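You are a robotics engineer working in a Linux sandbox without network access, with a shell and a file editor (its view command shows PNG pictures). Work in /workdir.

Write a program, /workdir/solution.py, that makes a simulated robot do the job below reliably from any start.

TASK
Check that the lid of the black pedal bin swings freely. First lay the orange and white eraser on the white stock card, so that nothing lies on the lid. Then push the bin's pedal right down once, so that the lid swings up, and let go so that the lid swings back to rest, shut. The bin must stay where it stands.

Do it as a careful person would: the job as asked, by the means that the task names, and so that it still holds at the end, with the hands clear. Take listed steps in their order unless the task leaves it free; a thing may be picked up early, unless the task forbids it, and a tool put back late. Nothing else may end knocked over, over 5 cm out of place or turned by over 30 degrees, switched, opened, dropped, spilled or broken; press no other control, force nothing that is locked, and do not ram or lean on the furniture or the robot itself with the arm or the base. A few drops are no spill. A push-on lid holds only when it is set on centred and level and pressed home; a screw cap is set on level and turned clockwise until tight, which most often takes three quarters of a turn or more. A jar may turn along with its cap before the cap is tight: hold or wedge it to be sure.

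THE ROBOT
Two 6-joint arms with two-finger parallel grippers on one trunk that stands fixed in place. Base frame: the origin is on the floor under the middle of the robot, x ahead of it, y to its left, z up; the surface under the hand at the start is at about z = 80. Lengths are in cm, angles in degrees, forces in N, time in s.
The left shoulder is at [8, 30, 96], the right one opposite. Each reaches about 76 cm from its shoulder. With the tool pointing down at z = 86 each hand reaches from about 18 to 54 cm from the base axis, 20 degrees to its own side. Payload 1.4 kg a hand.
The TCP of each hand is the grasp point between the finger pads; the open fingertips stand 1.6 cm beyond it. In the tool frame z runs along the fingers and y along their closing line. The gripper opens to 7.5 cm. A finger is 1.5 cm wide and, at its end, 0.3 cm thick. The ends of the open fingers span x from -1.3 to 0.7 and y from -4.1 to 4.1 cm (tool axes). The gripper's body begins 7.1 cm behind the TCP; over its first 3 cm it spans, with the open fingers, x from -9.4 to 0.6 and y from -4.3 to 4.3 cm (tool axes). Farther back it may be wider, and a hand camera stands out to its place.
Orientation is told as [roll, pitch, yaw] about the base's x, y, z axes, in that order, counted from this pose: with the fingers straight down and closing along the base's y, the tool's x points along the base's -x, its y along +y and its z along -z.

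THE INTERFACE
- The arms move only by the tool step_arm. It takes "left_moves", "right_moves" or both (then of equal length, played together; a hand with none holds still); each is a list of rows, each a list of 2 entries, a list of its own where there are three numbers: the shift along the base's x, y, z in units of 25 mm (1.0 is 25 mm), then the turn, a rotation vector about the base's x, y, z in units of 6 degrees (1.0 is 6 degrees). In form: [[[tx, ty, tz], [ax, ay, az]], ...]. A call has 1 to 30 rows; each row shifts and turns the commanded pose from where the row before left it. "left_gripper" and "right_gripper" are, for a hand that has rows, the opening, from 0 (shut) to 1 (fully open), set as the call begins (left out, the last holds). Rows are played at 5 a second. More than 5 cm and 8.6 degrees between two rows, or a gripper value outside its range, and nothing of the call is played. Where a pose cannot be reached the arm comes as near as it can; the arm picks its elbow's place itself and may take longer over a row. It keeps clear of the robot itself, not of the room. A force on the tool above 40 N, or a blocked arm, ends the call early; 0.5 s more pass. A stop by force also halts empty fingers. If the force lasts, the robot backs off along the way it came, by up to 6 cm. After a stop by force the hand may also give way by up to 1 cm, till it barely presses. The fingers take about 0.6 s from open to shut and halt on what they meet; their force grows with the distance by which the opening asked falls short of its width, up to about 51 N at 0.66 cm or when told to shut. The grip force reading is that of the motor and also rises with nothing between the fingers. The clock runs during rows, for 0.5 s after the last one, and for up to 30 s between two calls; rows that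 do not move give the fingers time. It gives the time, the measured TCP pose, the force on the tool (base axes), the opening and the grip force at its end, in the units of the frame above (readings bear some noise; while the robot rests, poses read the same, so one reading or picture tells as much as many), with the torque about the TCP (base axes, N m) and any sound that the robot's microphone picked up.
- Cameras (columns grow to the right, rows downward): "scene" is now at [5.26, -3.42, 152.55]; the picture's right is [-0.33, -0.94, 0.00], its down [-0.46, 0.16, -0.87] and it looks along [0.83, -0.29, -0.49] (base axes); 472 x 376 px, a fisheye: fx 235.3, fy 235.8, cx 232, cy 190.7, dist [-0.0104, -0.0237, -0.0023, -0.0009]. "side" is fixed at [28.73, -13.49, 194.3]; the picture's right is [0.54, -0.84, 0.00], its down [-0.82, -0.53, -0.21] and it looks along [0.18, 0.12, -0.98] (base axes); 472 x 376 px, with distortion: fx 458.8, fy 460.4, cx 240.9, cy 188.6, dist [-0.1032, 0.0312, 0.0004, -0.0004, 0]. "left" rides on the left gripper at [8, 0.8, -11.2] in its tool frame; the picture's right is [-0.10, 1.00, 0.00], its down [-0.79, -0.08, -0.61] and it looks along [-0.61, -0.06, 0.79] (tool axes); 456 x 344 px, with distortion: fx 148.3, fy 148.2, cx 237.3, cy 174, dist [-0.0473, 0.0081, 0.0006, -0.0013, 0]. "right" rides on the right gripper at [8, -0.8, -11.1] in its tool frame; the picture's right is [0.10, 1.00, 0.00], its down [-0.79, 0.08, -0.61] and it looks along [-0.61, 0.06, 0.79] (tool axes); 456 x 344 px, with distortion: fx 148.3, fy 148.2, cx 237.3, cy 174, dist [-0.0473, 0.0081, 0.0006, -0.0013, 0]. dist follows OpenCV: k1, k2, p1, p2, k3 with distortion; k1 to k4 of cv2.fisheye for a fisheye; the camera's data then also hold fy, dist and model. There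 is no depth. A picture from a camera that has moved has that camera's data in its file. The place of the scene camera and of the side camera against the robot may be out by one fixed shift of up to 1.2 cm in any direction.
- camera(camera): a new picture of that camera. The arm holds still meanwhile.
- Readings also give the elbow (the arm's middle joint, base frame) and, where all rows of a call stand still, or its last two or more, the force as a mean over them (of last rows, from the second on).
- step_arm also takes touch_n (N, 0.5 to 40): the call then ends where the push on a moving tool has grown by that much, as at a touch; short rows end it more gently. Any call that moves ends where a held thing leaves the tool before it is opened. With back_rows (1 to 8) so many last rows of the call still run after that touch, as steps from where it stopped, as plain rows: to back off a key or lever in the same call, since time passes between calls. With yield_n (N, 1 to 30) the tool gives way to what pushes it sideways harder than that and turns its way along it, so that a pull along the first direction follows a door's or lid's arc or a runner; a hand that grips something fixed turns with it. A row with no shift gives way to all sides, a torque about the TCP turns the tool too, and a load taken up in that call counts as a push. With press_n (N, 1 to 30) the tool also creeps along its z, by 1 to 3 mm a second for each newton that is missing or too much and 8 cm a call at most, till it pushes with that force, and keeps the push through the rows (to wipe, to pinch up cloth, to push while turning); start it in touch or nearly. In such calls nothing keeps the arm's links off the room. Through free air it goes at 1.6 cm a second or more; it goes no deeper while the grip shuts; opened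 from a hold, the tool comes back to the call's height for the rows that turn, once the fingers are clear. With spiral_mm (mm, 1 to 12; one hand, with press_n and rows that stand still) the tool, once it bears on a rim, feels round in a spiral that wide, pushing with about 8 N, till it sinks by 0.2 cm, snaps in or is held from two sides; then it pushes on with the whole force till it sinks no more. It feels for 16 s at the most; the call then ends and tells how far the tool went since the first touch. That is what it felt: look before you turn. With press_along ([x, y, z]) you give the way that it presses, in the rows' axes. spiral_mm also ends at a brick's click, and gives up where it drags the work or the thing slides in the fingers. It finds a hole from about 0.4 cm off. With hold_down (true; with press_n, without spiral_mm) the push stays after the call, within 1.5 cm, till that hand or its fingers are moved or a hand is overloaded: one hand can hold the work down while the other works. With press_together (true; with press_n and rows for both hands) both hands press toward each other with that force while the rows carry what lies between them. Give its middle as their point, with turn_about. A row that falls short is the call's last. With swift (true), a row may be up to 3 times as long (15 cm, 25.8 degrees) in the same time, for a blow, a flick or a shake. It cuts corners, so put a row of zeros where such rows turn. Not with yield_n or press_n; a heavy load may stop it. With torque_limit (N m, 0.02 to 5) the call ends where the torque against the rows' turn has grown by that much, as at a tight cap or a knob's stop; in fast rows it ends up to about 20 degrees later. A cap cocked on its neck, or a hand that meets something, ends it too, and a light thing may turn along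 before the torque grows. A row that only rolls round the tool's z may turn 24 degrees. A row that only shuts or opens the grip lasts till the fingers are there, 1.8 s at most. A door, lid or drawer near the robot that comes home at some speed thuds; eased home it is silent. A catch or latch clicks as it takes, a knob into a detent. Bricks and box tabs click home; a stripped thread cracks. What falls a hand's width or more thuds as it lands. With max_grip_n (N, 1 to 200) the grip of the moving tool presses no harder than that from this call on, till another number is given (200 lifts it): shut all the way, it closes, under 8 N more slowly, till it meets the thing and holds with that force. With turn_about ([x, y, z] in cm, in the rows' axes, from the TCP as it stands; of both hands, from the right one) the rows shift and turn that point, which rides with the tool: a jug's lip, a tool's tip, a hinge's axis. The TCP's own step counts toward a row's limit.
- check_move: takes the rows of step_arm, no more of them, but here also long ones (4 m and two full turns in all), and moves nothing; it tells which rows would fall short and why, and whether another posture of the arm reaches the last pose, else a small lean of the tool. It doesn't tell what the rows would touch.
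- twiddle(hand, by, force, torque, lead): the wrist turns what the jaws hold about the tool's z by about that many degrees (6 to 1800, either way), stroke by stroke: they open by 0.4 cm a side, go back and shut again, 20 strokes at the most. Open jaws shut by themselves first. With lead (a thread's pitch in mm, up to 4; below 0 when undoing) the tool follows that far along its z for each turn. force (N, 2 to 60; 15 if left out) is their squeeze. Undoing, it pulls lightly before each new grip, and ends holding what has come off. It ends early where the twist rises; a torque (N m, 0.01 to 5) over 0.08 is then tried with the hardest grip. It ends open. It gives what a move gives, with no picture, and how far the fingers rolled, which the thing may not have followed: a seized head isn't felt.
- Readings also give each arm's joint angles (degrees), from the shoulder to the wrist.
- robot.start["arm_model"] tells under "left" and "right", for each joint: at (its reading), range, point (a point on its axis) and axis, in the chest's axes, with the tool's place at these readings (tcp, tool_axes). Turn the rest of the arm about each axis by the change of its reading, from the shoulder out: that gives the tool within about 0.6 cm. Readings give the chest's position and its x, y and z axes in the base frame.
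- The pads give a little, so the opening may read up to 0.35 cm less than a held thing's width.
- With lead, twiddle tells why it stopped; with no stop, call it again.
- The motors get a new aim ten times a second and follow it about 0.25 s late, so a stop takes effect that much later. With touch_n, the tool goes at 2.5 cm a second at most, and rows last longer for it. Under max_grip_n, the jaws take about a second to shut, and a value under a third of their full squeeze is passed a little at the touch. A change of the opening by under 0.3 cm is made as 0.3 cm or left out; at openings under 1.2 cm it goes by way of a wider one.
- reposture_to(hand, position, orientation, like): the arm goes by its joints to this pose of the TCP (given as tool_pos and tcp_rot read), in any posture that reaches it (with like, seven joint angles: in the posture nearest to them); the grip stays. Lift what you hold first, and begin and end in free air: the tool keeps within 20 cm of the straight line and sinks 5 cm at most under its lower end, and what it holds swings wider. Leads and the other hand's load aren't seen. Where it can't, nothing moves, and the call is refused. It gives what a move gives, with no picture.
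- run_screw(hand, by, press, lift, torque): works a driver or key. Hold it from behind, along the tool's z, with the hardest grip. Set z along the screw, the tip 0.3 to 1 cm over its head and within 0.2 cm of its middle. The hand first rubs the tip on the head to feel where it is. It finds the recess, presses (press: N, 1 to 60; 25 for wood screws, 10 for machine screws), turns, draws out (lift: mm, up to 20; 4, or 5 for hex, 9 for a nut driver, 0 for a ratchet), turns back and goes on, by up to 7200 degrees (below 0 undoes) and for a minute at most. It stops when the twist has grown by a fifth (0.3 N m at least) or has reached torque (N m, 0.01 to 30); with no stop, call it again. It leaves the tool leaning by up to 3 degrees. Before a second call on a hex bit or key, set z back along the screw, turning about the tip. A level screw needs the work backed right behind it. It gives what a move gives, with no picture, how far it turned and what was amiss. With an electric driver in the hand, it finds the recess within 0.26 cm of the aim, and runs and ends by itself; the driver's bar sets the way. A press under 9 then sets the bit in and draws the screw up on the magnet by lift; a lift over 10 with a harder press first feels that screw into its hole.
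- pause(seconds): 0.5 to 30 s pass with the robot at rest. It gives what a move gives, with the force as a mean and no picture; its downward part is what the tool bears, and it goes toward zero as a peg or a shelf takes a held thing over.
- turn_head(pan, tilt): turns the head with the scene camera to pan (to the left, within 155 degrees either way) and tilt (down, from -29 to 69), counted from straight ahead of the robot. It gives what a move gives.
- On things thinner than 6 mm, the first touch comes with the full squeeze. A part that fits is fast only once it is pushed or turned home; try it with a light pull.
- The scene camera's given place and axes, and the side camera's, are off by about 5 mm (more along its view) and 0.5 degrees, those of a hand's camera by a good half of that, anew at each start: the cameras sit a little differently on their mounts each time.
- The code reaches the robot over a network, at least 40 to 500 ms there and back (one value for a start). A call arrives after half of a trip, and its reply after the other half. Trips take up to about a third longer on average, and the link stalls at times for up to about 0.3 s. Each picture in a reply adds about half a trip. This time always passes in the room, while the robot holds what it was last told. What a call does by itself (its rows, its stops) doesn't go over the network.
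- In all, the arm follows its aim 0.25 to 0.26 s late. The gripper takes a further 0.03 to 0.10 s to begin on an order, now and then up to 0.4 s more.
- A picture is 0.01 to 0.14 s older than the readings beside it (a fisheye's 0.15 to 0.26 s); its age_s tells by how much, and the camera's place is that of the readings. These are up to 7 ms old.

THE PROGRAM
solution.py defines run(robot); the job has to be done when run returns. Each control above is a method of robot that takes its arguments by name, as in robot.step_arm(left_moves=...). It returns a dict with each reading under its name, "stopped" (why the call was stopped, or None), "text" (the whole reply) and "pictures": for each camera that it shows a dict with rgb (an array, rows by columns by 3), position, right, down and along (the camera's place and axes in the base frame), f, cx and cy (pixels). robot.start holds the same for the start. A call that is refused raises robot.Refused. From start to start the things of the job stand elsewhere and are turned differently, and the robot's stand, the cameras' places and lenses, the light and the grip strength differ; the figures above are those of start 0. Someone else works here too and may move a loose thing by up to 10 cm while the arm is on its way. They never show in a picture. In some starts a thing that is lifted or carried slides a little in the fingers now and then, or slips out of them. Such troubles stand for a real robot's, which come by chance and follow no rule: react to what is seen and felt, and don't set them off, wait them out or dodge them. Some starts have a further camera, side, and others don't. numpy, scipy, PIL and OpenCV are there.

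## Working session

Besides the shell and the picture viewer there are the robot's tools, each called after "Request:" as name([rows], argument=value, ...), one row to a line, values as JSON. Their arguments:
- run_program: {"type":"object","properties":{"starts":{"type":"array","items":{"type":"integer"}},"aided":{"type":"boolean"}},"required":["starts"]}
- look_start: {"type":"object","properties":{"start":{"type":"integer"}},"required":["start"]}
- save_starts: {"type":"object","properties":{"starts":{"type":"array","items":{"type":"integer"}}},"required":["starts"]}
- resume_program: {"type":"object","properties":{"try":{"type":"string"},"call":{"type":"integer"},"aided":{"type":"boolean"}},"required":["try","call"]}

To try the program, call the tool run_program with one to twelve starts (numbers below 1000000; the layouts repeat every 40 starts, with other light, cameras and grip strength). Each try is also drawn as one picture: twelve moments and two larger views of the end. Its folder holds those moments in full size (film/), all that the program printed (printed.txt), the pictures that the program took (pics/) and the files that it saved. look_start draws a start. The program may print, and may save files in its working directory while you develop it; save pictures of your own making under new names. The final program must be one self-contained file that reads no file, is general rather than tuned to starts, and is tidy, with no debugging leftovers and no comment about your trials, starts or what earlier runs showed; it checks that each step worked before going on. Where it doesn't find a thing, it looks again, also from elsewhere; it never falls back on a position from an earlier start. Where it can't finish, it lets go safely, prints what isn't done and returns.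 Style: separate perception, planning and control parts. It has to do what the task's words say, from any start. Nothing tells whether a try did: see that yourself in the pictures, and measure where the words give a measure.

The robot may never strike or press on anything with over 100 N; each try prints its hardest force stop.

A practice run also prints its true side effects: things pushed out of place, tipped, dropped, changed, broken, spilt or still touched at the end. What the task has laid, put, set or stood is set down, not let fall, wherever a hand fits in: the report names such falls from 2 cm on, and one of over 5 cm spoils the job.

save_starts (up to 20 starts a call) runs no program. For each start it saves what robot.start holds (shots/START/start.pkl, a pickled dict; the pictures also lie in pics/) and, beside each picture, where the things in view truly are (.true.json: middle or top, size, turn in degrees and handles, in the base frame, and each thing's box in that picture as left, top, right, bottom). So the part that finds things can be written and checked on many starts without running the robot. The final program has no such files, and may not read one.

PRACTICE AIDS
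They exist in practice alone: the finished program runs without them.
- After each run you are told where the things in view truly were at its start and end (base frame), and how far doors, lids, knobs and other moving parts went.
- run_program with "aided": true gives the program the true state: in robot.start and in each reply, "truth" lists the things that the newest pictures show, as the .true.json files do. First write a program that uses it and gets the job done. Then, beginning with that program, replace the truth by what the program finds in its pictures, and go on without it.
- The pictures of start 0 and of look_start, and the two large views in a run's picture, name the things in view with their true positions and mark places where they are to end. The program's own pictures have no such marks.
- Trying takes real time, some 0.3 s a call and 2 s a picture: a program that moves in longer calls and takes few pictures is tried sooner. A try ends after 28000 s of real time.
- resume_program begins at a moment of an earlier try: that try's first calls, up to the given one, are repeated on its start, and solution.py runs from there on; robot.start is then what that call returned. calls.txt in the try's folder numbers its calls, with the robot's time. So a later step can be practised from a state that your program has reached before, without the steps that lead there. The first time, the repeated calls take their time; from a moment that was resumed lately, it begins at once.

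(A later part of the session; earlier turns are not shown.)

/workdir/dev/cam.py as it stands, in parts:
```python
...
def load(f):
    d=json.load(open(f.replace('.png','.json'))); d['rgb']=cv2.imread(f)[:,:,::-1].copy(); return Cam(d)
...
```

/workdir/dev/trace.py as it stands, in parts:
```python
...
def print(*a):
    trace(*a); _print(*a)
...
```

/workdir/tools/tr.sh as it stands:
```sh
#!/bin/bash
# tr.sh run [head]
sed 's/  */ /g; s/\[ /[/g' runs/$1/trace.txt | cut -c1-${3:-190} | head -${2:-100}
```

Request:
run_program(starts=[41,42,44,45,46,48,50,51,54,55,56,57], aided=true)

```text
start 41: the program ran to its end; ended at 139 s after 84 calls; force stops 0; side effects: none; picture: runs/021_start41/film.png
truly, at the start (base frame, cm): eraser middle [55.2, -12.3, 119.4], turned 71.0 degrees; stock card middle [36.8, 18.3, 80.0], turned -140.0 degrees; pedal middle [41.5, -10.0, 83.9], turned to -0.0 degrees (shut 0.0, open 6.0); sponge middle [63.0, 33.0, 81.6]; pedal bin middle [55.0, -10.0, 97.2], turned -90.0 degrees; rubber stamp middle [63.0, -38.0, 83.9], turned -90.0 degrees; spray bottle middle [62.5, 48.0, 93.5], turned -70.0 degrees; ink pad middle [72.0, -29.0, 80.8], turned -90.0 degrees; spray bottle trigger middle [61.2, 51.4, 102.5], turned to -0.0 degrees (shut 0.0, open 20.0); pedal bin lid middle [54.9, -10.0, 116.3], turned to -0.0 degrees (shut 0.0, open 94.0); microfibre cloth middle [81.2, 37.7, 81.9], its own corners [[85.3, 48.1, 80.3], [90.8, 35.3, 80.3], [73.9, 30.5, 80.3], [81.5, 43.3, 84.5]], 32% lying open; price card middle [80.3, 15.0, 84.4], turned -90.0 degrees; label roll middle [83.0, -29.0, 83.1], turned -90.0 degrees
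truly, at the end (base frame, cm): eraser middle [37.5, 19.3, 80.7], turned 59.0 degrees; stock card middle [36.9, 18.4, 80.0], turned -141.0 degrees; pedal middle [41.5, -10.0, 83.9], turned to -0.0 degrees (shut 0.0, open 6.0); spray bottle trigger middle [61.2, 51.4, 102.5], turned to -0.0 degrees (shut 0.0, open 20.0); spray bottle middle [62.5, 48.0, 93.5], turned -70.0 degrees; rubber stamp middle [63.0, -38.0, 83.9], turned -90.0 degrees; sponge middle [63.0, 33.0, 81.6]; pedal bin middle [55.0, -10.0, 97.2], turned -90.0 degrees; pedal bin lid middle [54.9, -10.0, 116.3], turned to -0.0 degrees (shut 0.0, open 94.0); ink pad middle [72.0, -29.0, 80.8], turned -90.0 degrees
truly, parts that move: pedal turns from 0 (shut) to 6 (open) degrees: -0 at the start, -0 to 6.5 on the way, -0 at the end; spray bottle trigger turns from 0 (shut) to 20 (open) degrees: -0 at the start, -0 to -0 on the way, -0 at the end; pedal bin lid turns from 0 (shut) to 94 (open) degrees: -0 at the start, -0 to 40.8 on the way, -0 at the end
Done: the eraser lies on the card, and the lid swung up and fell shut again.

start 42: the program ran to its end; ended at 158 s after 89 calls; force stops 0; side effects: none; picture: runs/021_start42/film.png
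truly, at the start (base frame, cm): eraser middle [51.7, -17.8, 119.4], turned 1.0 degrees; stock card middle [32.7, 2.3, 80.0], turned -180.0 degrees; pedal middle [36.5, -15.0, 83.9], turned to -0.0 degrees (shut 0.0, open 6.0); sponge middle [58.0, 28.0, 81.6]; spray bottle middle [57.5, 43.0, 93.5], turned -70.0 degrees; pedal bin middle [50.0, -15.0, 97.2], turned -90.0 degrees; spray bottle trigger middle [56.2, 46.4, 102.5], turned to -0.0 degrees (shut 0.0, open 20.0); rubber stamp middle [58.0, -43.0, 83.9], turned -90.0 degrees; ink pad middle [67.0, -34.0, 80.8], turned -90.0 degrees; microfibre cloth middle [76.2, 32.7, 81.9], its own corners [[80.3, 43.1, 80.3], [85.8, 30.3, 80.3], [68.9, 25.5, 80.3], [76.5, 38.3, 84.5]], 32% lying open; pedal bin lid middle [49.9, -15.0, 116.3], turned to -0.0 degrees (shut 0.0, open 94.0); price card middle [75.3, 10.0, 84.4], turned -90.0 degrees
truly, at the end (base frame, cm): eraser middle [33.0, 1.7, 80.7], turned 27.0 degrees; stock card middle [32.9, 1.8, 80.0], turned -180.0 degrees; pedal middle [36.5, -15.0, 83.9], turned to -0.0 degrees (shut 0.0, open 6.0); spray bottle trigger middle [56.2, 46.4, 102.5], turned to -0.0 degrees (shut 0.0, open 20.0); spray bottle middle [57.5, 43.0, 93.5], turned -70.0 degrees; rubber stamp middle [58.0, -43.0, 83.9], turned -90.0 degrees; pedal bin middle [50.0, -15.0, 97.2], turned -90.0 degrees; sponge middle [58.0, 28.0, 81.6]; pedal bin lid middle [49.9, -15.0, 116.3], turned to -0.0 degrees (shut 0.0, open 94.0); ink pad middle [67.0, -34.0, 80.8], turned -90.0 degrees
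truly, parts that move: pedal turns from 0 (shut) to 6 (open) degrees: -0 at the start, -0 to 6.5 on the way, -0 at the end; spray bottle trigger turns from 0 (shut) to 20 (open) degrees: -0 at the start, -0 to -0 on the way, -0 at the end; pedal bin lid turns from 0 (shut) to 94 (open) degrees: -0 at the start, -0 to 68.2 on the way, -0 at the end
Done: the eraser lies on the card, and the lid swung up and fell shut again.

start 44: the program ran to its end; ended at 213 s after 119 calls; force stops 0; side effects: none; picture: runs/021_start44/film.png
truly, at the start (base frame, cm): eraser middle [54.7, -12.1, 119.4], turned -77.0 degrees; stock card middle [57.4, 18.9, 80.0], turned -9.0 degrees; pedal middle [41.5, -10.0, 83.9], turned to -0.0 degrees (shut 0.0, open 6.0); sponge middle [63.0, 33.0, 81.6]; pedal bin middle [55.0, -10.0, 97.2], turned -90.0 degrees; rubber stamp middle [63.0, -38.0, 83.9], turned -90.0 degrees; spray bottle middle [62.5, 48.0, 93.5], turned -70.0 degrees; ink pad middle [72.0, -29.0, 80.8], turned -90.0 degrees; pedal bin lid middle [54.9, -10.0, 116.3], turned to -0.0 degrees (shut 0.0, open 94.0); microfibre cloth middle [81.2, 37.7, 81.9], its own corners [[85.3, 48.1, 80.3], [90.8, 35.3, 80.3], [73.9, 30.5, 80.3], [81.5, 43.3, 84.5]], 32% lying open; price card middle [80.3, 15.0, 84.4], turned -90.0 degrees; label roll middle [83.0, -29.0, 83.1], turned -90.0 degrees; print key middle [71.2, -61.6, 85.2], slid to -0.0 (shut 0.0, open 0.3)
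truly, at the end (base frame, cm): eraser middle [58.4, 19.3, 80.7], turned 169.0 degrees; stock card middle [57.5, 19.0, 80.0], turned -9.0 degrees; pedal middle [41.5, -10.0, 83.9], turned to -0.0 degrees (shut 0.0, open 6.0); spray bottle middle [62.5, 48.0, 93.5], turned -70.0 degrees; rubber stamp middle [63.0, -38.0, 83.9], turned -90.0 degrees; sponge middle [63.0, 33.0, 81.6]; pedal bin middle [55.0, -10.0, 97.2], turned -90.0 degrees; pedal bin lid middle [54.9, -10.0, 116.3], turned to -0.0 degrees (shut 0.0, open 94.0); ink pad middle [72.0, -29.0, 80.8], turned -90.0 degrees
truly, parts that move: pedal turns from 0 (shut) to 6 (open) degrees: -0 at the start, -0 to 6.5 on the way, -0 at the end; pedal bin lid turns from 0 (shut) to 94 (open) degrees: -0 at the start, -0 to 41.1 on the way, -0 at the end; print key slides from 0 (shut) to 3 (open) mm: -0 at the start, -0 to -0 on the way, -0 at the end; spray bottle trigger turns from 0 (shut) to 20 (open) degrees: -0 at the start, -0 to -0 on the way, -0 at the end
Done: the eraser lies on the card, and the lid swung up and fell shut again.

start 45: the program ran to its end; ended at 138 s after 80 calls; force stops 0; side effects: none; picture: runs/021_start45/film.png
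truly, at the start (base frame, cm): eraser middle [54.7, -7.4, 119.4], turned 127.0 degrees; stock card middle [53.2, 17.5, 80.0], turned 36.0 degrees; pedal middle [41.5, -10.0, 83.9], turned to -0.0 degrees (shut 0.0, open 6.0); sponge middle [63.0, 33.0, 81.6]; pedal bin middle [55.0, -10.0, 97.2], turned -90.0 degrees; rubber stamp middle [63.0, -38.0, 83.9], turned -90.0 degrees; spray bottle middle [62.5, 48.0, 93.5], turned -70.0 degrees; ink pad middle [72.0, -29.0, 80.8], turned -90.0 degrees; spray bottle trigger middle [61.2, 51.4, 102.5], turned to -0.0 degrees (shut 0.0, open 20.0); pedal bin lid middle [54.9, -10.0, 116.3], turned to -0.0 degrees (shut 0.0, open 94.0); microfibre cloth middle [81.2, 37.7, 81.9], its own corners [[85.3, 48.1, 80.3], [90.8, 35.3, 80.3], [73.9, 30.5, 80.3], [81.5, 43.3, 84.5]], 32% lying open; label roll middle [83.0, -29.0, 83.1], turned -90.0 degrees; price card middle [80.3, 15.0, 84.4], turned -90.0 degrees; print key middle [71.2, -61.6, 85.2], slid to -0.0 (shut 0.0, open 0.3)
truly, at the end (base frame, cm): eraser middle [52.7, 18.0, 80.7], turned -176.0 degrees; stock card middle [53.5, 18.1, 80.0], turned 36.0 degrees; pedal middle [41.5, -10.0, 83.9], turned to -0.0 degrees (shut 0.0, open 6.0); spray bottle trigger middle [61.2, 51.4, 102.5], turned to -0.0 degrees (shut 0.0, open 20.0); spray bottle middle [62.5, 48.0, 93.5], turned -70.0 degrees; rubber stamp middle [63.0, -38.0, 83.9], turned -90.0 degrees; sponge middle [63.0, 33.0, 81.6]; pedal bin middle [55.0, -10.0, 97.2], turned -90.0 degrees; pedal bin lid middle [54.9, -10.0, 116.3], turned to -0.0 degrees (shut 0.0, open 94.0); ink pad middle [72.0, -29.0, 80.8], turned -90.0 degrees
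truly, parts that move: pedal turns from 0 (shut) to 6 (open) degrees: -0 at the start, -0 to 6.5 on the way, -0 at the end; spray bottle trigger turns from 0 (shut) to 20 (open) degrees: -0 at the start, -0 to -0 on the way, -0 at the end; pedal bin lid turns from 0 (shut) to 94 (open) degrees: -0 at the start, -0 to 34.2 on the way, -0 at the end; print key slides from 0 (shut) to 3 (open) mm: -0 at the start, -0 to -0 on the way, -0 at the end
Done: the eraser lies on the card, and the lid swung up and fell shut again.

start 46: the program ran to its end; ended at 147 s after 83 calls; force stops 0; side effects: none; picture: runs/021_start46/film.png
truly, at the start (base frame, cm): eraser middle [53.0, -11.5, 119.4], turned 176.0 degrees; stock card middle [36.3, 8.3, 80.0], turned 92.0 degrees; pedal middle [41.5, -10.0, 83.9], turned to -0.0 degrees (shut 0.0, open 6.0); sponge middle [63.0, 33.0, 81.6]; rubber stamp middle [63.0, -38.0, 83.9], turned -90.0 degrees; pedal bin middle [55.0, -10.0, 97.2], turned -90.0 degrees; spray bottle middle [62.5, 48.0, 93.5], turned -70.0 degrees; ink pad middle [72.0, -29.0, 80.8], turned -90.0 degrees; pedal bin lid middle [54.9, -10.0, 116.3], turned to -0.0 degrees (shut 0.0, open 94.0); microfibre cloth middle [81.2, 37.7, 81.9], its own corners [[85.3, 48.1, 80.3], [90.8, 35.3, 80.3], [73.9, 30.5, 80.3], [81.5, 43.3, 84.5]], 32% lying open; price card middle [80.3, 15.0, 84.4], turned -90.0 degrees; label roll middle [83.0, -29.0, 83.1], turned -90.0 degrees; print key middle [71.2, -61.6, 85.2], slid to -0.0 (shut 0.0, open 0.3)
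truly, at the end (base frame, cm): eraser middle [36.3, 7.9, 80.7], turned -108.0 degrees; stock card middle [36.3, 8.3, 80.0], turned 92.0 degrees; pedal middle [41.5, -10.0, 83.9], turned to -0.0 degrees (shut 0.0, open 6.0); spray bottle middle [62.5, 48.0, 93.5], turned -70.0 degrees; rubber stamp middle [63.0, -38.0, 83.9], turned -90.0 degrees; sponge middle [63.0, 33.0, 81.6]; pedal bin middle [55.0, -10.0, 97.2], turned -90.0 degrees; pedal bin lid middle [54.9, -10.0, 116.3], turned to -0.0 degrees (shut 0.0, open 94.0); ink pad middle [72.0, -29.0, 80.8], turned -90.0 degrees
truly, parts that move: pedal turns from 0 (shut) to 6 (open) degrees: -0 at the start, -0 to 6.5 on the way, -0 at the end; pedal bin lid turns from 0 (shut) to 94 (open) degrees: -0 at the start, -0 to 32.8 on the way, -0 at the end; print key slides from 0 (shut) to 3 (open) mm: -0 at the start, -0 to -0 on the way, -0 at the end
Done: the eraser lies on the card, and the lid swung up and fell shut again.

start 48: the program ran to its end; ended at 235 s after 116 calls; force stops 0; side effects: none; picture: runs/021_start48/film.png
truly, at the start (base frame, cm): eraser middle [59.8, -9.3, 119.5], turned -159.0 degrees; stock card middle [60.2, 10.7, 80.0], turned 124.0 degrees; pedal middle [46.5, -10.0, 83.9], turned to -0.0 degrees (shut 0.0, open 6.0); pedal bin middle [60.0, -10.0, 97.2], turned -90.0 degrees; sponge middle [68.0, 33.0, 81.6]; rubber stamp middle [68.0, -38.0, 83.9], turned -90.0 degrees; spray bottle middle [67.5, 48.0, 93.5], turned -70.0 degrees; ink pad middle [77.0, -29.0, 80.8], turned -90.0 degrees; spray bottle trigger middle [66.2, 51.4, 102.5], turned to -0.0 degrees (shut 0.0, open 20.0); pedal bin lid middle [59.9, -10.0, 116.3], turned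 to -0.0 degrees (shut 0.0, open 94.0)
truly, at the end (base frame, cm): eraser middle [60.5, 10.6, 80.7], turned 141.0 degrees; stock card middle [60.1, 10.6, 80.0], turned 124.0 degrees; pedal middle [46.5, -10.0, 83.9], turned to -0.0 degrees (shut 0.0, open 6.0); spray bottle trigger middle [66.2, 51.4, 102.5], turned to -0.0 degrees (shut 0.0, open 20.0); spray bottle middle [67.5, 48.0, 93.5], turned -70.0 degrees; rubber stamp middle [68.0, -38.0, 83.9], turned -90.0 degrees; sponge middle [68.0, 33.0, 81.6]; pedal bin middle [60.0, -10.0, 97.2], turned -90.0 degrees; pedal bin lid middle [59.9, -10.0, 116.3], turned to -0.0 degrees (shut 0.0, open 94.0)
truly, parts that move: pedal turns from 0 (shut) to 6 (open) degrees: -0 at the start, -0 to 6.5 on the way, -0 at the end; spray bottle trigger turns from 0 (shut) to 20 (open) degrees: -0 at the start, -0 to -0 on the way, -0 at the end; pedal bin lid turns from 0 (shut) to 94 (open) degrees: -0 at the start, -0 to 43.7 on the way, -0 at the end
Done: the eraser lies on the card, and the lid swung up and fell shut again.

start 50: the program ran to its end; ended at 238 s after 138 calls; force stops 0; side effects: none; picture: runs/021_start50/film.png
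truly, at the start (base frame, cm): eraser middle [49.9, -11.1, 119.5], turned -36.0 degrees; stock card middle [32.6, 18.5, 80.0], turned -160.0 degrees; pedal middle [36.5, -10.0, 83.9], turned to -0.0 degrees (shut 0.0, open 6.0); sponge middle [58.0, 33.0, 81.6]; rubber stamp middle [58.0, -38.0, 83.9], turned -90.0 degrees; pedal bin middle [50.0, -10.0, 97.2], turned -90.0 degrees; spray bottle middle [57.5, 48.0, 93.5], turned -70.0 degrees; ink pad middle [67.0, -29.0, 80.8], turned -90.0 degrees; pedal bin lid middle [49.9, -10.0, 116.3], turned to -0.0 degrees (shut 0.0, open 94.0); microfibre cloth middle [76.2, 37.7, 81.9], its own corners [[80.3, 48.1, 80.3], [85.8, 35.3, 80.3], [68.9, 30.5, 80.3], [76.5, 43.3, 84.5]], 32% lying open; label roll middle [78.0, -29.0, 83.1], turned -90.0 degrees; price card middle [75.3, 15.0, 84.4], turned -90.0 degrees; print key middle [66.2, -61.6, 85.2], slid to -0.0 (shut 0.0, open 0.3); label station lid middle [76.0, -53.5, 88.5], turned to -0.0 degrees (shut 0.0, open 105.0); price card middle [80.3, 15.0, 84.4], turned -90.0 degrees; clear key middle [66.2, -64.8, 85.2], slid to -0.0 (shut 0.0, open 0.3)
truly, at the end (base frame, cm): eraser middle [33.4, 18.7, 80.7], turned -3.0 degrees; stock card middle [33.8, 18.7, 80.0], turned -160.0 degrees; pedal middle [36.5, -10.0, 83.9], turned to -0.0 degrees (shut 0.0, open 6.0); spray bottle trigger middle [56.2, 51.4, 102.5], turned to -0.0 degrees (shut 0.0, open 20.0); spray bottle middle [57.5, 48.0, 93.5], turned -70.0 degrees; rubber stamp middle [58.0, -38.0, 83.9], turned -90.0 degrees; sponge middle [58.0, 33.0, 81.6]; pedal bin middle [50.0, -10.0, 97.2], turned -90.0 degrees; pedal bin lid middle [49.9, -10.0, 116.3], turned to -0.0 degrees (shut 0.0,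 open 94.0); ink pad middle [67.0, -29.0, 80.8], turned -90.0 degrees
truly, parts that move: pedal turns from 0 (shut) to 6 (open) degrees: -0 at the start, -0 to 6.5 on the way, -0 at the end; pedal bin lid turns from 0 (shut) to 94 (open) degrees: -0 at the start, -0 to 36.8 on the way, -0 at the end; print key slides from 0 (shut) to 3 (open) mm: -0 at the start, -0 to -0 on the way, -0 at the end; label station lid turns from 0 (shut) to 105 (open) degrees: -0 at the start, -0 to -0 on the way, -0 at the end; clear key slides from 0 (shut) to 3 (open) mm: -0 at the start, -0 to -0 on the way, -0 at the end; spray bottle trigger turns from 0 (shut) to 20 (open) degrees: -0 at the start, -0 to -0 on the way, -0 at the end
Trying again: the left arm stopped: out of reach.
Trying again: the left arm stopped: out of reach.
Done: the eraser lies on the card, and the lid swung up and fell shut again.

start 51: the program ran to its end; ended at 149 s after 85 calls; force stops 0; side effects: none; picture: runs/021_start51/film.png
truly, at the start (base frame, cm): eraser middle [52.8, -11.2, 119.4], turned -113.0 degrees; stock card middle [53.0, 15.1, 80.0], turned -13.0 degrees; pedal middle [36.5, -10.0, 83.9], turned to -0.0 degrees (shut 0.0, open 6.0); sponge middle [58.0, 33.0, 81.6]; rubber stamp middle [58.0, -38.0, 83.9], turned -90.0 degrees; pedal bin middle [50.0, -10.0, 97.2], turned -90.0 degrees; spray bottle middle [57.5, 48.0, 93.5], turned -70.0 degrees; ink pad middle [67.0, -29.0, 80.8], turned -90.0 degrees; spray bottle trigger middle [56.2, 51.4, 102.5], turned to -0.0 degrees (shut 0.0, open 20.0); pedal bin lid middle [49.9, -10.0, 116.3], turned to -0.0 degrees (shut 0.0, open 94.0); microfibre cloth middle [76.2, 37.7, 81.9], its own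 corners [[80.3, 48.1, 80.3], [85.8, 35.3, 80.3], [68.9, 30.5, 80.3], [76.5, 43.3, 84.5]], 32% lying open; label roll middle [78.0, -29.0, 83.1], turned -90.0 degrees; price card middle [75.3, 15.0, 84.4], turned -90.0 degrees; print key middle [66.2, -61.6, 85.2], slid to -0.0 (shut 0.0, open 0.3); label station lid middle [76.0, -53.5, 88.5], turned to -0.0 degrees (shut 0.0, open 105.0); price card middle [80.3, 15.0, 84.4], turned -90.0 degrees
truly, at the end (base frame, cm): eraser middle [53.6, 14.8, 80.7], turned -157.0 degrees; stock card middle [53.4, 14.9, 80.0], turned -13.0 degrees; pedal middle [36.5, -10.0, 83.9], turned to -0.0 degrees (shut 0.0, open 6.0); spray bottle trigger middle [56.2, 51.4, 102.5], turned to -0.0 degrees (shut 0.0, open 20.0); spray bottle middle [57.5, 48.0, 93.5], turned -70.0 degrees; rubber stamp middle [58.0, -38.0, 83.9], turned -90.0 degrees; sponge middle [58.0, 33.0, 81.6]; pedal bin middle [50.0, -10.0, 97.2], turned -90.0 degrees; pedal bin lid middle [49.9, -10.0, 116.3], turned to -0.0 degrees (shut 0.0, open 94.0); ink pad middle [67.0, -29.0, 80.8], turned -90.0 degrees; print key middle [66.2, -61.6, 85.2], slid to -0.0 (shut 0.0, open 0.3)
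truly, parts that move: pedal turns from 0 (shut) to 6 (open) degrees: -0 at the start, -0 to 6.5 on the way, -0 at the end; spray bottle trigger turns from 0 (shut) to 20 (open) degrees: -0 at the start, -0 to -0 on the way, -0 at the end; pedal bin lid turns from 0 (shut) to 94 (open) degrees: -0 at the start, -0 to 29.8 on the way, -0 at the end; print key slides from 0 (shut) to 3 (open) mm: -0 at the start, -0 to -0 on the way, -0 at the end; label station lid turns from 0 (shut) to 105 (open) degrees: -0 at the start, -0 to -0 on the way, -0 at the end; clear key slides from 0 (shut) to 3 (open) mm: -0 at the start, -0 to -0 on the way, -0 at the end
Done: the eraser lies on the card, and the lid swung up and fell shut again.

start 54: the program ran to its end; ended at 134 s after 75 calls; force stops 0; side effects: eraser on the floor; eraser was dropped, not set down; picture: runs/021_start54/film.png
truly, at the start (base frame, cm): eraser middle [61.4, -10.2, 119.5], turned 14.0 degrees; stock card middle [62.2, 10.9, 80.0], turned 66.0 degrees; pedal middle [46.5, -10.0, 83.9], turned to -0.0 degrees (shut 0.0, open 6.0); pedal bin middle [60.0, -10.0, 97.2], turned -90.0 degrees; sponge middle [68.0, 33.0, 81.6]; rubber stamp middle [68.0, -38.0, 83.9], turned -90.0 degrees; spray bottle middle [67.5, 48.0, 93.5], turned -70.0 degrees; ink pad middle [77.0, -29.0, 80.8], turned -90.0 degrees; spray bottle trigger middle [66.2, 51.4, 102.5], turned to -0.0 degrees (shut 0.0, open 20.0); pedal bin lid middle [59.9, -10.0, 116.3], turned to -0.0 degrees (shut 0.0, open 94.0)
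truly, at the end (base frame, cm): stock card middle [62.2, 10.9, 80.0], turned 66.0 degrees; pedal middle [46.5, -10.0, 83.9], turned to -0.0 degrees (shut 0.0, open 6.0); spray bottle trigger middle [66.2, 51.4, 102.5], turned to -0.0 degrees (shut 0.0, open 20.0); spray bottle middle [67.5, 48.0, 93.5], turned -70.0 degrees; rubber stamp middle [68.0, -38.0, 83.9], turned -90.0 degrees; sponge middle [68.0, 33.0, 81.6]; pedal bin middle [60.0, -10.0, 97.2], turned -90.0 degrees; pedal bin lid middle [59.9, -10.0, 116.3], turned to -0.0 degrees (shut 0.0, open 94.0)
truly, parts that move: pedal turns from 0 (shut) to 6 (open) degrees: -0 at the start, -0 to -0 on the way, -0 at the end; spray bottle trigger turns from 0 (shut) to 20 (open) degrees: -0 at the start, -0 to -0 on the way, -0 at the end; pedal bin lid turns from 0 (shut) to 94 (open) degrees: -0 at the start, -0 to -0 on the way, -0 at the end
Trying again: the right arm stopped: stopped in row 6 (right hand): the held thing left the tool; the commanded pose is now the measured one.
Trying again: the left arm finds no clear way.
Trying again: the left arm finds no clear way.
Trying again: the left arm finds no clear way.
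Not done: lay the eraser on the card; push the pedal right down and let go; see the lid shut and the eraser in place (the left arm finds no clear way).

start 55: the program ran to its end; ended at 138 s after 78 calls; force stops 0; side effects: none; picture: runs/021_start55/film.png
truly, at the start (base frame, cm): eraser middle [54.5, -12.6, 119.4], turned 118.0 degrees; stock card middle [47.6, 23.5, 80.0], turned -89.0 degrees; pedal middle [41.5, -10.0, 83.9], turned to -0.0 degrees (shut 0.0, open 6.0); sponge middle [63.0, 33.0, 81.6]; pedal bin middle [55.0, -10.0, 97.2], turned -90.0 degrees; rubber stamp middle [63.0, -38.0, 83.9], turned -90.0 degrees; spray bottle middle [62.5, 48.0, 93.5], turned -70.0 degrees; ink pad middle [72.0, -29.0, 80.8], turned -90.0 degrees; spray bottle trigger middle [61.2, 51.4, 102.5], turned to -0.0 degrees (shut 0.0, open 20.0); pedal bin lid middle [54.9, -10.0, 116.3], turned to -0.0 degrees (shut 0.0, open 94.0); microfibre cloth middle [81.2, 37.7, 81.9], its own corners [[85.3, 48.1, 80.3], [90.8, 35.3, 80.3], [73.9, 30.5, 80.3], [81.5, 43.3, 84.5]], 32% lying open; price card middle [80.3, 15.0, 84.4], turned -90.0 degrees; label roll middle [83.0, -29.0, 83.1], turned -90.0 degrees; print key middle [71.2, -61.6, 85.2], slid to -0.0 (shut 0.0, open 0.3)
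truly, at the end (base frame, cm): eraser middle [47.6, 21.1, 80.7], turned 128.0 degrees; stock card middle [47.6, 23.5, 80.0], turned -89.0 degrees; pedal middle [41.5, -10.0, 83.9], turned to -0.0 degrees (shut 0.0, open 6.0); spray bottle trigger middle [61.2, 51.4, 102.5], turned to -0.0 degrees (shut 0.0, open 20.0); spray bottle middle [62.5, 48.0, 93.5], turned -70.0 degrees; rubber stamp middle [63.0, -38.0, 83.9], turned -90.0 degrees; sponge middle [63.0, 33.0, 81.6]; pedal bin middle [55.0, -10.0, 97.2], turned -90.0 degrees; pedal bin lid middle [54.9, -10.0, 116.3], turned to -0.0 degrees (shut 0.0, open 94.0); ink pad middle [72.0, -29.0, 80.8], turned -90.0 degrees
truly, parts that move: pedal turns from 0 (shut) to 6 (open) degrees: -0 at the start, -0 to 6.5 on the way, -0 at the end; spray bottle trigger turns from 0 (shut) to 20 (open) degrees: -0 at the start, -0 to -0 on the way, -0 at the end; pedal bin lid turns from 0 (shut) to 94 (open) degrees: -0 at the start, -0 to 29.8 on the way, -0 at the end; print key slides from 0 (shut) to 3 (open) mm: -0 at the start, -0 to -0 on the way, -0 at the end
Done: the eraser lies on the card, and the lid swung up and fell shut again.

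start 56: the program ran to its end; ended at 189 s after 105 calls; force stops 0; side effects: none; picture: runs/021_start56/film.png
truly, at the start (base frame, cm): eraser middle [61.1, -11.6, 119.4], turned -88.0 degrees; stock card middle [57.2, 15.8, 80.0], turned 47.0 degrees; pedal middle [46.5, -10.0, 83.9], turned to -0.0 degrees (shut 0.0, open 6.0); pedal bin middle [60.0, -10.0, 97.2], turned -90.0 degrees; sponge middle [68.0, 33.0, 81.6]; rubber stamp middle [68.0, -38.0, 83.9], turned -90.0 degrees; spray bottle middle [67.5, 48.0, 93.5], turned -70.0 degrees; ink pad middle [77.0, -29.0, 80.8], turned -90.0 degrees; spray bottle trigger middle [66.2, 51.4, 102.5], turned to -0.0 degrees (shut 0.0, open 20.0); pedal bin lid middle [59.9, -10.0, 116.3], turned to -0.0 degrees (shut 0.0, open 94.0)
truly, at the end (base frame, cm): eraser middle [57.1, 15.4, 80.7], turned -138.0 degrees; stock card middle [57.3, 15.9, 80.0], turned 47.0 degrees; pedal middle [46.5, -10.0, 83.9], turned to -0.0 degrees (shut 0.0, open 6.0); spray bottle trigger middle [66.2, 51.4, 102.5], turned to -0.0 degrees (shut 0.0, open 20.0); spray bottle middle [67.5, 48.0, 93.5], turned -70.0 degrees; rubber stamp middle [68.0, -38.0, 83.9], turned -90.0 degrees; sponge middle [68.0, 33.0, 81.6]; pedal bin middle [60.0, -10.0, 97.2], turned -90.0 degrees; pedal bin lid middle [59.9, -10.0, 116.3], turned to -0.0 degrees (shut 0.0, open 94.0)
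truly, parts that move: pedal turns from 0 (shut) to 6 (open) degrees: -0 at the start, -0 to 6.5 on the way, -0 at the end; spray bottle trigger turns from 0 (shut) to 20 (open) degrees: -0 at the start, -0 to -0 on the way, -0 at the end; pedal bin lid turns from 0 (shut) to 94 (open) degrees: -0 at the start, -0 to 43.3 on the way, -0 at the end
Trying again: the fingers didn't get down beside the eraser.
Done: the eraser lies on the card, and the lid swung up and fell shut again.

start 57: the program ran to its end; ended at 142 s after 83 calls; force stops 0; side effects: none; picture: runs/021_start57/film.png
truly, at the start (base frame, cm): eraser middle [60.8, -3.0, 119.4], turned 42.0 degrees; stock card middle [51.1, 15.7, 80.0], turned 52.0 degrees; pedal middle [46.5, -5.0, 83.9], turned to -0.0 degrees (shut 0.0, open 6.0); rubber stamp middle [68.0, -33.0, 83.9], turned -90.0 degrees; sponge middle [68.0, 38.0, 81.6]; pedal bin middle [60.0, -5.0, 97.2], turned -90.0 degrees; spray bottle middle [67.5, 53.0, 93.5], turned -70.0 degrees; ink pad middle [77.0, -24.0, 80.8], turned -90.0 degrees; spray bottle trigger middle [66.2, 56.4, 102.5], turned to -0.0 degrees (shut 0.0, open 20.0); pedal bin lid middle [59.9, -5.0, 116.3], turned to -0.0 degrees (shut 0.0, open 94.0)
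truly, at the end (base frame, cm): eraser middle [52.2, 16.1, 80.7], turned 36.0 degrees; stock card middle [51.1, 15.7, 80.0], turned 52.0 degrees; pedal middle [46.5, -5.0, 83.9], turned to -0.0 degrees (shut 0.0, open 6.0); spray bottle trigger middle [66.2, 56.4, 102.5], turned to -0.0 degrees (shut 0.0, open 20.0); spray bottle middle [67.5, 53.0, 93.5], turned -70.0 degrees; sponge middle [68.0, 38.0, 81.6]; rubber stamp middle [68.0, -33.0, 83.9], turned -90.0 degrees; pedal bin middle [60.0, -5.0, 97.2], turned -90.0 degrees
truly, parts that move: pedal turns from 0 (shut) to 6 (open) degrees: -0 at the start, -0 to 6.5 on the way, -0 at the end; spray bottle trigger turns from 0 (shut) to 20 (open) degrees: -0 at the start, -0 to -0 on the way, -0 at the end; pedal bin lid turns from 0 (shut) to 94 (open) degrees: -0 at the start, -0 to 35.9 on the way, -0 at the end
Done: the eraser lies on the card, and the lid swung up and fell shut again.
```

```bash
cd /workdir && for s in 54 50 48; do echo "== $s"; tools/tr.sh 021_start$s 70 190 | grep -v "look_at_pedal\|lid_angle\|None click\|None thud\|grip (0.0, 9"; done; python3 - <<'E'
import pickle,numpy as np
np.set_printoptions(precision=1,suppress=True,linewidth=170)
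M=pickle.load(open('runs/021_start54/moves.pkl','rb'))
for m in M:
    if m['t']>30 and m['t']<75: print(m['t'],m['side'],m['rows'],m['aim'][1],m['pose'][1],m['gap'],m['er']['centre'],m['er']['tilt'],m['fn'][-3:])
E
```

```text
== 54
mounts {'left': [0.2, 0.04, 0.07], 'right': [-0.19, 0.13, 0.07]} True
 8.2 survey bin [61.8 -9.5 80. ] y-180 card [63.8 11.6 80. ] y67 er [63.7 -10. 119.4] y-164 E[61.4, -10.2, 119.5] y14.0 t4 C[62.2, 10.9] y66.0
 8.2 choose_grasp right c2.2 h25 l80 a2.0 W [61. -10.2 119.8] skew 9
 15.3 look_at_lid bin turn [-3.6 0.9 0.2] er [63.1 -10.3 118.3] y-164 E[61.4, -10.2, 119.5] y14.0 t4
 19.2 look_at_eraser bin turn [-4.6 1.5 0.3] er [62.9 -10.8 118.6] y-164 E[61.4, -10.2, 119.5] y14.0 t4
 21.9 look_at_eraser bin turn [-4.7 1.9 0.3] er [62.7 -11. 118.6] y-164 E[61.4, -10.2, 119.5] y14.0 t4
 29.9 land 0.08 free -0.6 [61.44 -12.31 119.14] lag[0.1 -0. -0.1] F[-3. -2. -3.] gap 7.49 E[61.4, -10.2, 119.5] y14.0 t4
 29.9 straddle_eraser right c2.4 h16 l80 a1.3 W [61.2 -12.5 119.1]
 38.5 grip (0.0, 25) gap 2.14 E[62.2, -11.6, 119.4] y14.0 t4
 41.0 rise gap 2.14 E[55.9, -13.4, 125.8] y14.0 t4
 !! 44.0 stopped in row 6 (right hand): the held thing left the tool; the commanded pose is now the measured one thud, thud, thud []
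Trying again: the right arm stopped: stopped in row 6 (right hand): the held thing left the tool; the commanded pose is now the measured one.
 67.2 survey bin [61.9 -9.5 80. ] y-179 card [63.7 11.5 80. ] y67 er None E[0.5, -48.8, 0.6] y151.0 t0 C[62.2, 10.9] y66.0
Trying again: the left arm finds no clear way.
 91.2 survey bin [61.6 -9.5 80. ] y-180 card [63.6 11.5 80. ] y67 er None E[0.5, -48.8, 0.6] y151.0 t0 C[62.2, 10.9] y66.0
Trying again: the left arm finds no clear way.
 113.7 survey bin [61.5 -9.5 80. ] y-180 card [63.5 11.5 80. ] y67 er None E[0.5, -48.8, 0.6] y151.0 t0 C[62.2, 10.9] y66.0
Trying again: the left arm finds no clear way.
 134.4 survey bin [61.6 -9.5 80. ] y-180 card [63.6 11.5 80. ] y67 er None E[0.5, -48.8, 0.6] y151.0 t0 C[62.2, 10.9] y66.0
Not done: lay the eraser on the card; push the pedal right down and let go; see the lid shut and the eraser in place (the left arm finds no clear way).
time 134.4 calls 16
== 50
mounts {'left': [0.19, -0.13, 0.27], 'right': [-0.03, 0.01, 0.14]} True
 8.4 survey bin [50.8 -10.6 80. ] y180 card [33.1 17.6 80. ] y21 er [50.3 -11.5 119.5] y146 E[49.9, -11.1, 119.5] y-36.0 t4 C[32.6, 18.5] y-160.0
 8.4 choose_grasp left c0.9 h-34 l77 a0.7 W [49.8 -9.9 119.8] skew -0
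 17.1 look_at_lid bin turn [1.9 2.9 -0.5] er [50.4 -10.9 118.6] y145 E[49.9, -11.1, 119.5] y-36.0 t4
 21.8 look_at_eraser bin turn [2.4 3.8 -0.3] er [50.2 -10.5 118.8] y145 E[49.9, -11.1, 119.5] y-36.0 t4
 24.9 look_at_eraser bin turn [1.7 2.9 -0.3] er [49.9 -10.3 118.8] y145 E[49.9, -11.1, 119.5] y-36.0 t4
 36.8 land 0.07 free 0.6 [49.84 -9.35 119.25] lag[0.1 -0.2 1.2] F[-2. 2. -2.] gap 7.5 E[49.9, -11.1, 119.5] y-36.0 t4
 36.8 straddle_eraser left c1.0 h-35 l77 a0.7 W [49.4 -8.9 119.2]
 46.3 grip (0.0, 25) gap 2.15 E[50.3, -10.8, 119.5] y-37.0 t4
 49.2 rise gap 2.15 E[44.9, -7.0, 126.1] y-37.0 t4
 55.8 look_at_card card [32.6 19.1 79.7] y21 tilt 38 a0.7 E[33.5, 17.2, 89.6] y-8.0 t38 C[32.6, 18.5] y-160.0
 65.3 grip (0.0, 2) gap 2.18 E[33.2, 18.7, 83.4] y-6.0 t38
 !! 66.6 None None ["left hand out of reach, approached as far as the arm can: row 3 (row 3: the arm would meet the robot's body; short by 0.4 cm and 0.0 degrees)"]
 69.0 rise gap 2.18 E[32.7, 18.8, 89.3] y-5.0 t38
Trying again: the left arm stopped: out of reach.
 70.5 look_at_card card [32.6 19.1 79.7] y21 tilt 41 a1.9 E[33.0, 18.7, 89.4] y-5.0 t38 C[32.6, 18.5] y-160.0
 79.3 grip (0.0, 2) gap 2.18 E[32.5, 18.7, 84.4] y-5.0 t37
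 !! 80.8 None None ["left hand out of reach, approached as far as the arm can: row 4 (row 4: the arm would meet the robot's body; short by 0.3 cm and 0.0 degrees)"]
 83.1 rise gap 2.18 E[31.6, 18.9, 89.6] y-5.0 t38
Trying again: the left arm stopped: out of reach.
 91.5 grip (0.0, 2) gap 2.18 E[47.8, 14.0, 85.4] y-23.0 t37
 104.7 land -0.58 free 0.1 [46.63 14.87 80.94] lag[0.8 -0.2 0.3] F[0. -2. -1.] gap 2.18 E[47.8, 14.1, 80.8] y-22.0 t4
 107.6 grip (0.6106666666666667,) gap 4.58 E[47.8, 14.1, 80.6] y-22.0 t0
 109.9 rise gap 4.58 E[47.8, 14.1, 80.6] y-22.0 t0
 109.9 release_on h-21 l42 c1.7 [47.5 14.4 80.6] E[47.8, 14.1, 80.6] y-22.0 t0 C[32.6, 18.5] y-160.0
 113.0 survey bin [50.9 -10.6 80. ] y-180 card [33.1 17.6 80. ] y21 er [48.3 13.6 80.6] y165 E[47.8, 14.1, 80.6] y-22.0 t0 C[32.6, 18.5] y-160.0
 113.0 choose_grasp left c0.0 h-15 l36 a-0.6 W [48.5 13.5 81.6] skew 0
 120.4 look_at_eraser bin turn [-0. 0. 0.2] er [48. 14.2 80. ] y159 E[47.8, 14.1, 80.6] y-22.0 t0
 123.1 look_at_eraser bin turn [-0. 0. 0.2] er [48. 14.2 80.2] y159 E[47.8, 14.1, 80.6] y-22.0 t0
 133.8 land 0.05 free 0.3 [48.37 14.07 81.2 ] lag[0.3 -0. 0.8] F[-1. -0. 7.] gap 7.47 E[47.8, 14.1, 80.6] y-22.0 t0
 133.8 straddle_eraser left c0.0 h-21 l36 a-0.6 W [48.3 14.1 81.2]
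 143.0 grip (0.0, 25) gap 2.11 E[47.8, 14.1, 80.6] y-21.0 t0
 145.5 rise gap 2.11 E[47.4, 14.3, 86.3] y-21.0 t1
 148.3 look_at_card card [32.6 19. 79.7] y21 tilt 0 a-0.9 E[32.8, 17.2, 87.7] y-5.0 t3 C[32.6, 18.5] y-160.0
 158.2 grip (0.0, 2) gap 2.16 E[32.3, 18.7, 81.3] y-3.0 t3
 168.0 land -0.12 free -0.0 [34.19 18.82 81.22] lag[1. -0.2 0.2] F[2. -0. -1.] gap 2.18 E[33.4, 18.5, 80.7] y-3.0 t2
 170.9 grip (0.6106666666666667,) gap 4.58 E[33.4, 18.7, 80.7] y-3.0 t0
 173.2 rise gap 4.58 E[33.4, 18.7, 80.7] y-3.0 t0
 173.2 release_on h-3 l36 c0.2 [32.6 19. 80.6] E[33.4, 18.7, 80.7] y-3.0 t0 C[33.8, 18.7] y-160.0
 175.8 survey bin [50.9 -10.6 80. ] y-180 card [34.2 17.8 80. ] y21 er [33.7 18. 80.6] y-178 E[33.4, 18.7, 80.7] y-3.0 t0 C[33.8, 18.7] y-160.0
 203.7 land -0.61 free 0.7 [35.47 -9.27 86.21] lag[-0. -0.2 1.2] F[1. -6. 5.] gap 0.0 E[33.4, 18.7, 80.7] y-3.0 t0
 220.9 press 2.79 [35.43 -9.36 83.42] lag[-0.1 -0.3 4.9] F[-5. 1. 16.] gap 0.0 pedal 6.5
 237.2 survey bin [50.8 -10.6 80. ] y-180 card [34.2 17.8 80. ] y21 er [33.7 18. 80.6] y-178 E[33.4, 18.7, 80.7] y-3.0 t0 C[33.8, 18.7] y-160.0
Done: the eraser lies on the card, and the lid swung up and fell shut again.
time 237.2 calls 109
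== 48
mounts {'left': [0.09, 0.04, 0.12], 'right': [0.02, 0.15, -0.25]} True
 9.4 survey bin [60.7 -9.8 80. ] y-180 card [60.7 11.1 80. ] y123 er [60.8 -9.5 119.5] y21 E[59.8, -9.3, 119.5] y-159.0 t4 C[60.2, 10.7] y124.0
 9.4 choose_grasp right c1.1 h30 l77 a0.7 W [59.9 -10.3 119.8] skew 9
 17.9 look_at_lid bin turn [-0.8 -0.6 0. ] er [61. -9.1 120.7] y21 E[59.8, -9.3, 119.5] y-159.0 t4
 23.3 look_at_eraser bin turn [-1.1 -0.5 0.3] er [60.2 -8.9 120.5] y22 E[59.8, -9.3, 119.5] y-159.0 t4
 27.0 look_at_eraser bin turn [-0.8 -0. 0.3] er [59.7 -9.3 120.2] y22 E[59.8, -9.3, 119.5] y-159.0 t4
 41.4 land 0.53 free -0.8 [58.69 -10.61 121.05] lag[-0. -0.1 0.1] F[-4. -2. -4.] gap 7.51 E[59.8, -9.3, 119.5] y-159.0 t4
 41.4 straddle_eraser right c1.1 h31 l77 a0.7 W [59.1 -10.6 120.5]
 52.1 grip (0.0, 25) gap 2.11 E[60.3, -9.7, 119.5] y-148.0 t4
 55.0 rise gap 2.11 E[54.9, -12.9, 125.4] y-149.0 t5
 69.4 grip (0.0, 2) gap 2.18 E[43.7, 15.3, 82.6] y-130.0 t45
 79.8 land 1.11 free 0.8 [42.63 15.19 82.63] lag[1. 0.8 1. ] F[-3. -3. 0.] gap 2.18 E[43.9, 15.6, 80.6] y-130.0 t0
 83.0 grip (0.6106666666666667,) gap 4.56 E[43.9, 15.6, 80.6] y-130.0 t0
 85.7 rise gap 4.56 E[43.9, 15.6, 80.6] y-130.0 t0
 85.7 release_on h51 l42 c1.4 [42.6 15.2 80.6] E[43.9, 15.6, 80.6] y-130.0 t0 C[60.2, 10.7] y124.0
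 90.8 survey bin [60.7 -9.8 80. ] y-180 card [60.7 11.1 80. ] y123 er [44.3 15.9 80.6] y52 E[43.9, 15.6, 80.6] y-130.0 t0 C[60.2, 10.7] y124.0
 90.8 choose_grasp left c0.6 h52 l12 a-1.1 W [44.9 16.7 81.7] skew 0
 98.5 look_at_eraser bin turn [0. 0. 0.1] er [43.8 16. 80.2] y48 E[43.9, 15.6, 80.6] y-130.0 t0
 101.3 look_at_eraser bin turn [0. 0. 0.1] er [46.9 24.5 80.3] y48 E[46.5, 24.0, 80.6] y-130.0 t0
 107.9 look_at_eraser bin turn [0. 0. 0.1] er [46.5 24.3 80.2] y49 E[46.5, 24.0, 80.6] y-130.0 t0
 120.1 land 0.42 free 0.7 [47.55 25.08 81.63] lag[0.2 -0. 1.2] F[3. -2. 7.] gap 7.51 E[46.5, 24.0, 80.6] y-130.0 t0
 120.1 straddle_eraser left c0.6 h49 l12 a-1.1 W [47.2 25.1 81.2]
 130.3 grip (0.0, 25) gap 2.14 E[45.5, 24.6, 80.6] y-131.0 t0
 133.1 rise gap 2.14 E[45.1, 24.7, 86.7] y-131.0 t1
 137.8 look_at_card card [60.1 10.8 79.6] y122 tilt -51 a-1.3 E[58.4, 13.2, 89.3] y143.0 t31 C[60.2, 10.7] y124.0
 148.3 grip (0.0, 2) gap 2.18 E[58.8, 11.7, 83.9] y141.0 t31
 159.4 land 0.11 free 0.9 [61.6 9.78 81.26] lag[0.7 -0. 1. ] F[-2. 2. 3.] gap 2.18 E[60.5, 10.6, 80.8] y141.0 t3
 162.7 grip (0.6106666666666667,) gap 4.59 E[60.5, 10.6, 80.7] y141.0 t0
 165.6 rise gap 4.59 E[60.5, 10.6, 80.7] y141.0 t0
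 165.6 release_on h-40 l36 c1.6 [60.1 10.8 80.6] E[60.5, 10.6, 80.7] y141.0 t0 C[60.1, 10.6] y124.0
 169.4 survey bin [60.7 -9.8 80. ] y-180 card [60.7 11.1 80. ] y124 er [60.9 11.1 80.6] y-30 E[60.5, 10.6, 80.7] y141.0 t0 C[60.1, 10.6] y124.0
 197.7 land -0.34 free 0.4 [45.27 -9.2 86.23] lag[0.3 0.2 0.9] F[-0. 0. 4.] gap 0.0 E[60.5, 10.6, 80.7] y141.0 t0
 216.1 press 2.80 [45.25 -9.19 83.43] lag[0.3 0.2 4.1] F[-9. -2. 17.] gap 0.0 pedal 6.5
 233.1 survey bin [60.7 -9.8 80. ] y-180 card [60.7 11.1 80. ] y124 er [60.9 11.1 80.6] y-31 E[60.5, 10.6, 80.7] y141.0 t0 C[60.1, 10.6] y124.0
Done: the eraser lies on the card, and the lid swung up and fell shut again.
time 233.1 calls 90
41.0 right 10 [ 54.6 -14.3 126.3] [ 55.1 -14.1 125.7] 2.14 [55.9, -13.4, 125.8] 4 ['pick_up', 'rise', 'move']
44.0 right 26 [ 49.6  -5.1 127.6] [ 49.6  -5.1 127.6] 0.0 [0.6, -48.1, 0.6] 0 ['carry', 'travel', 'move']
48.5 right 19 [ 31.7 -38.3 100. ] [ 31.8 -38.1 100.3] 0.0 [0.5, -48.8, 0.6] 0 ['withdraw', 'travel', 'move']
```

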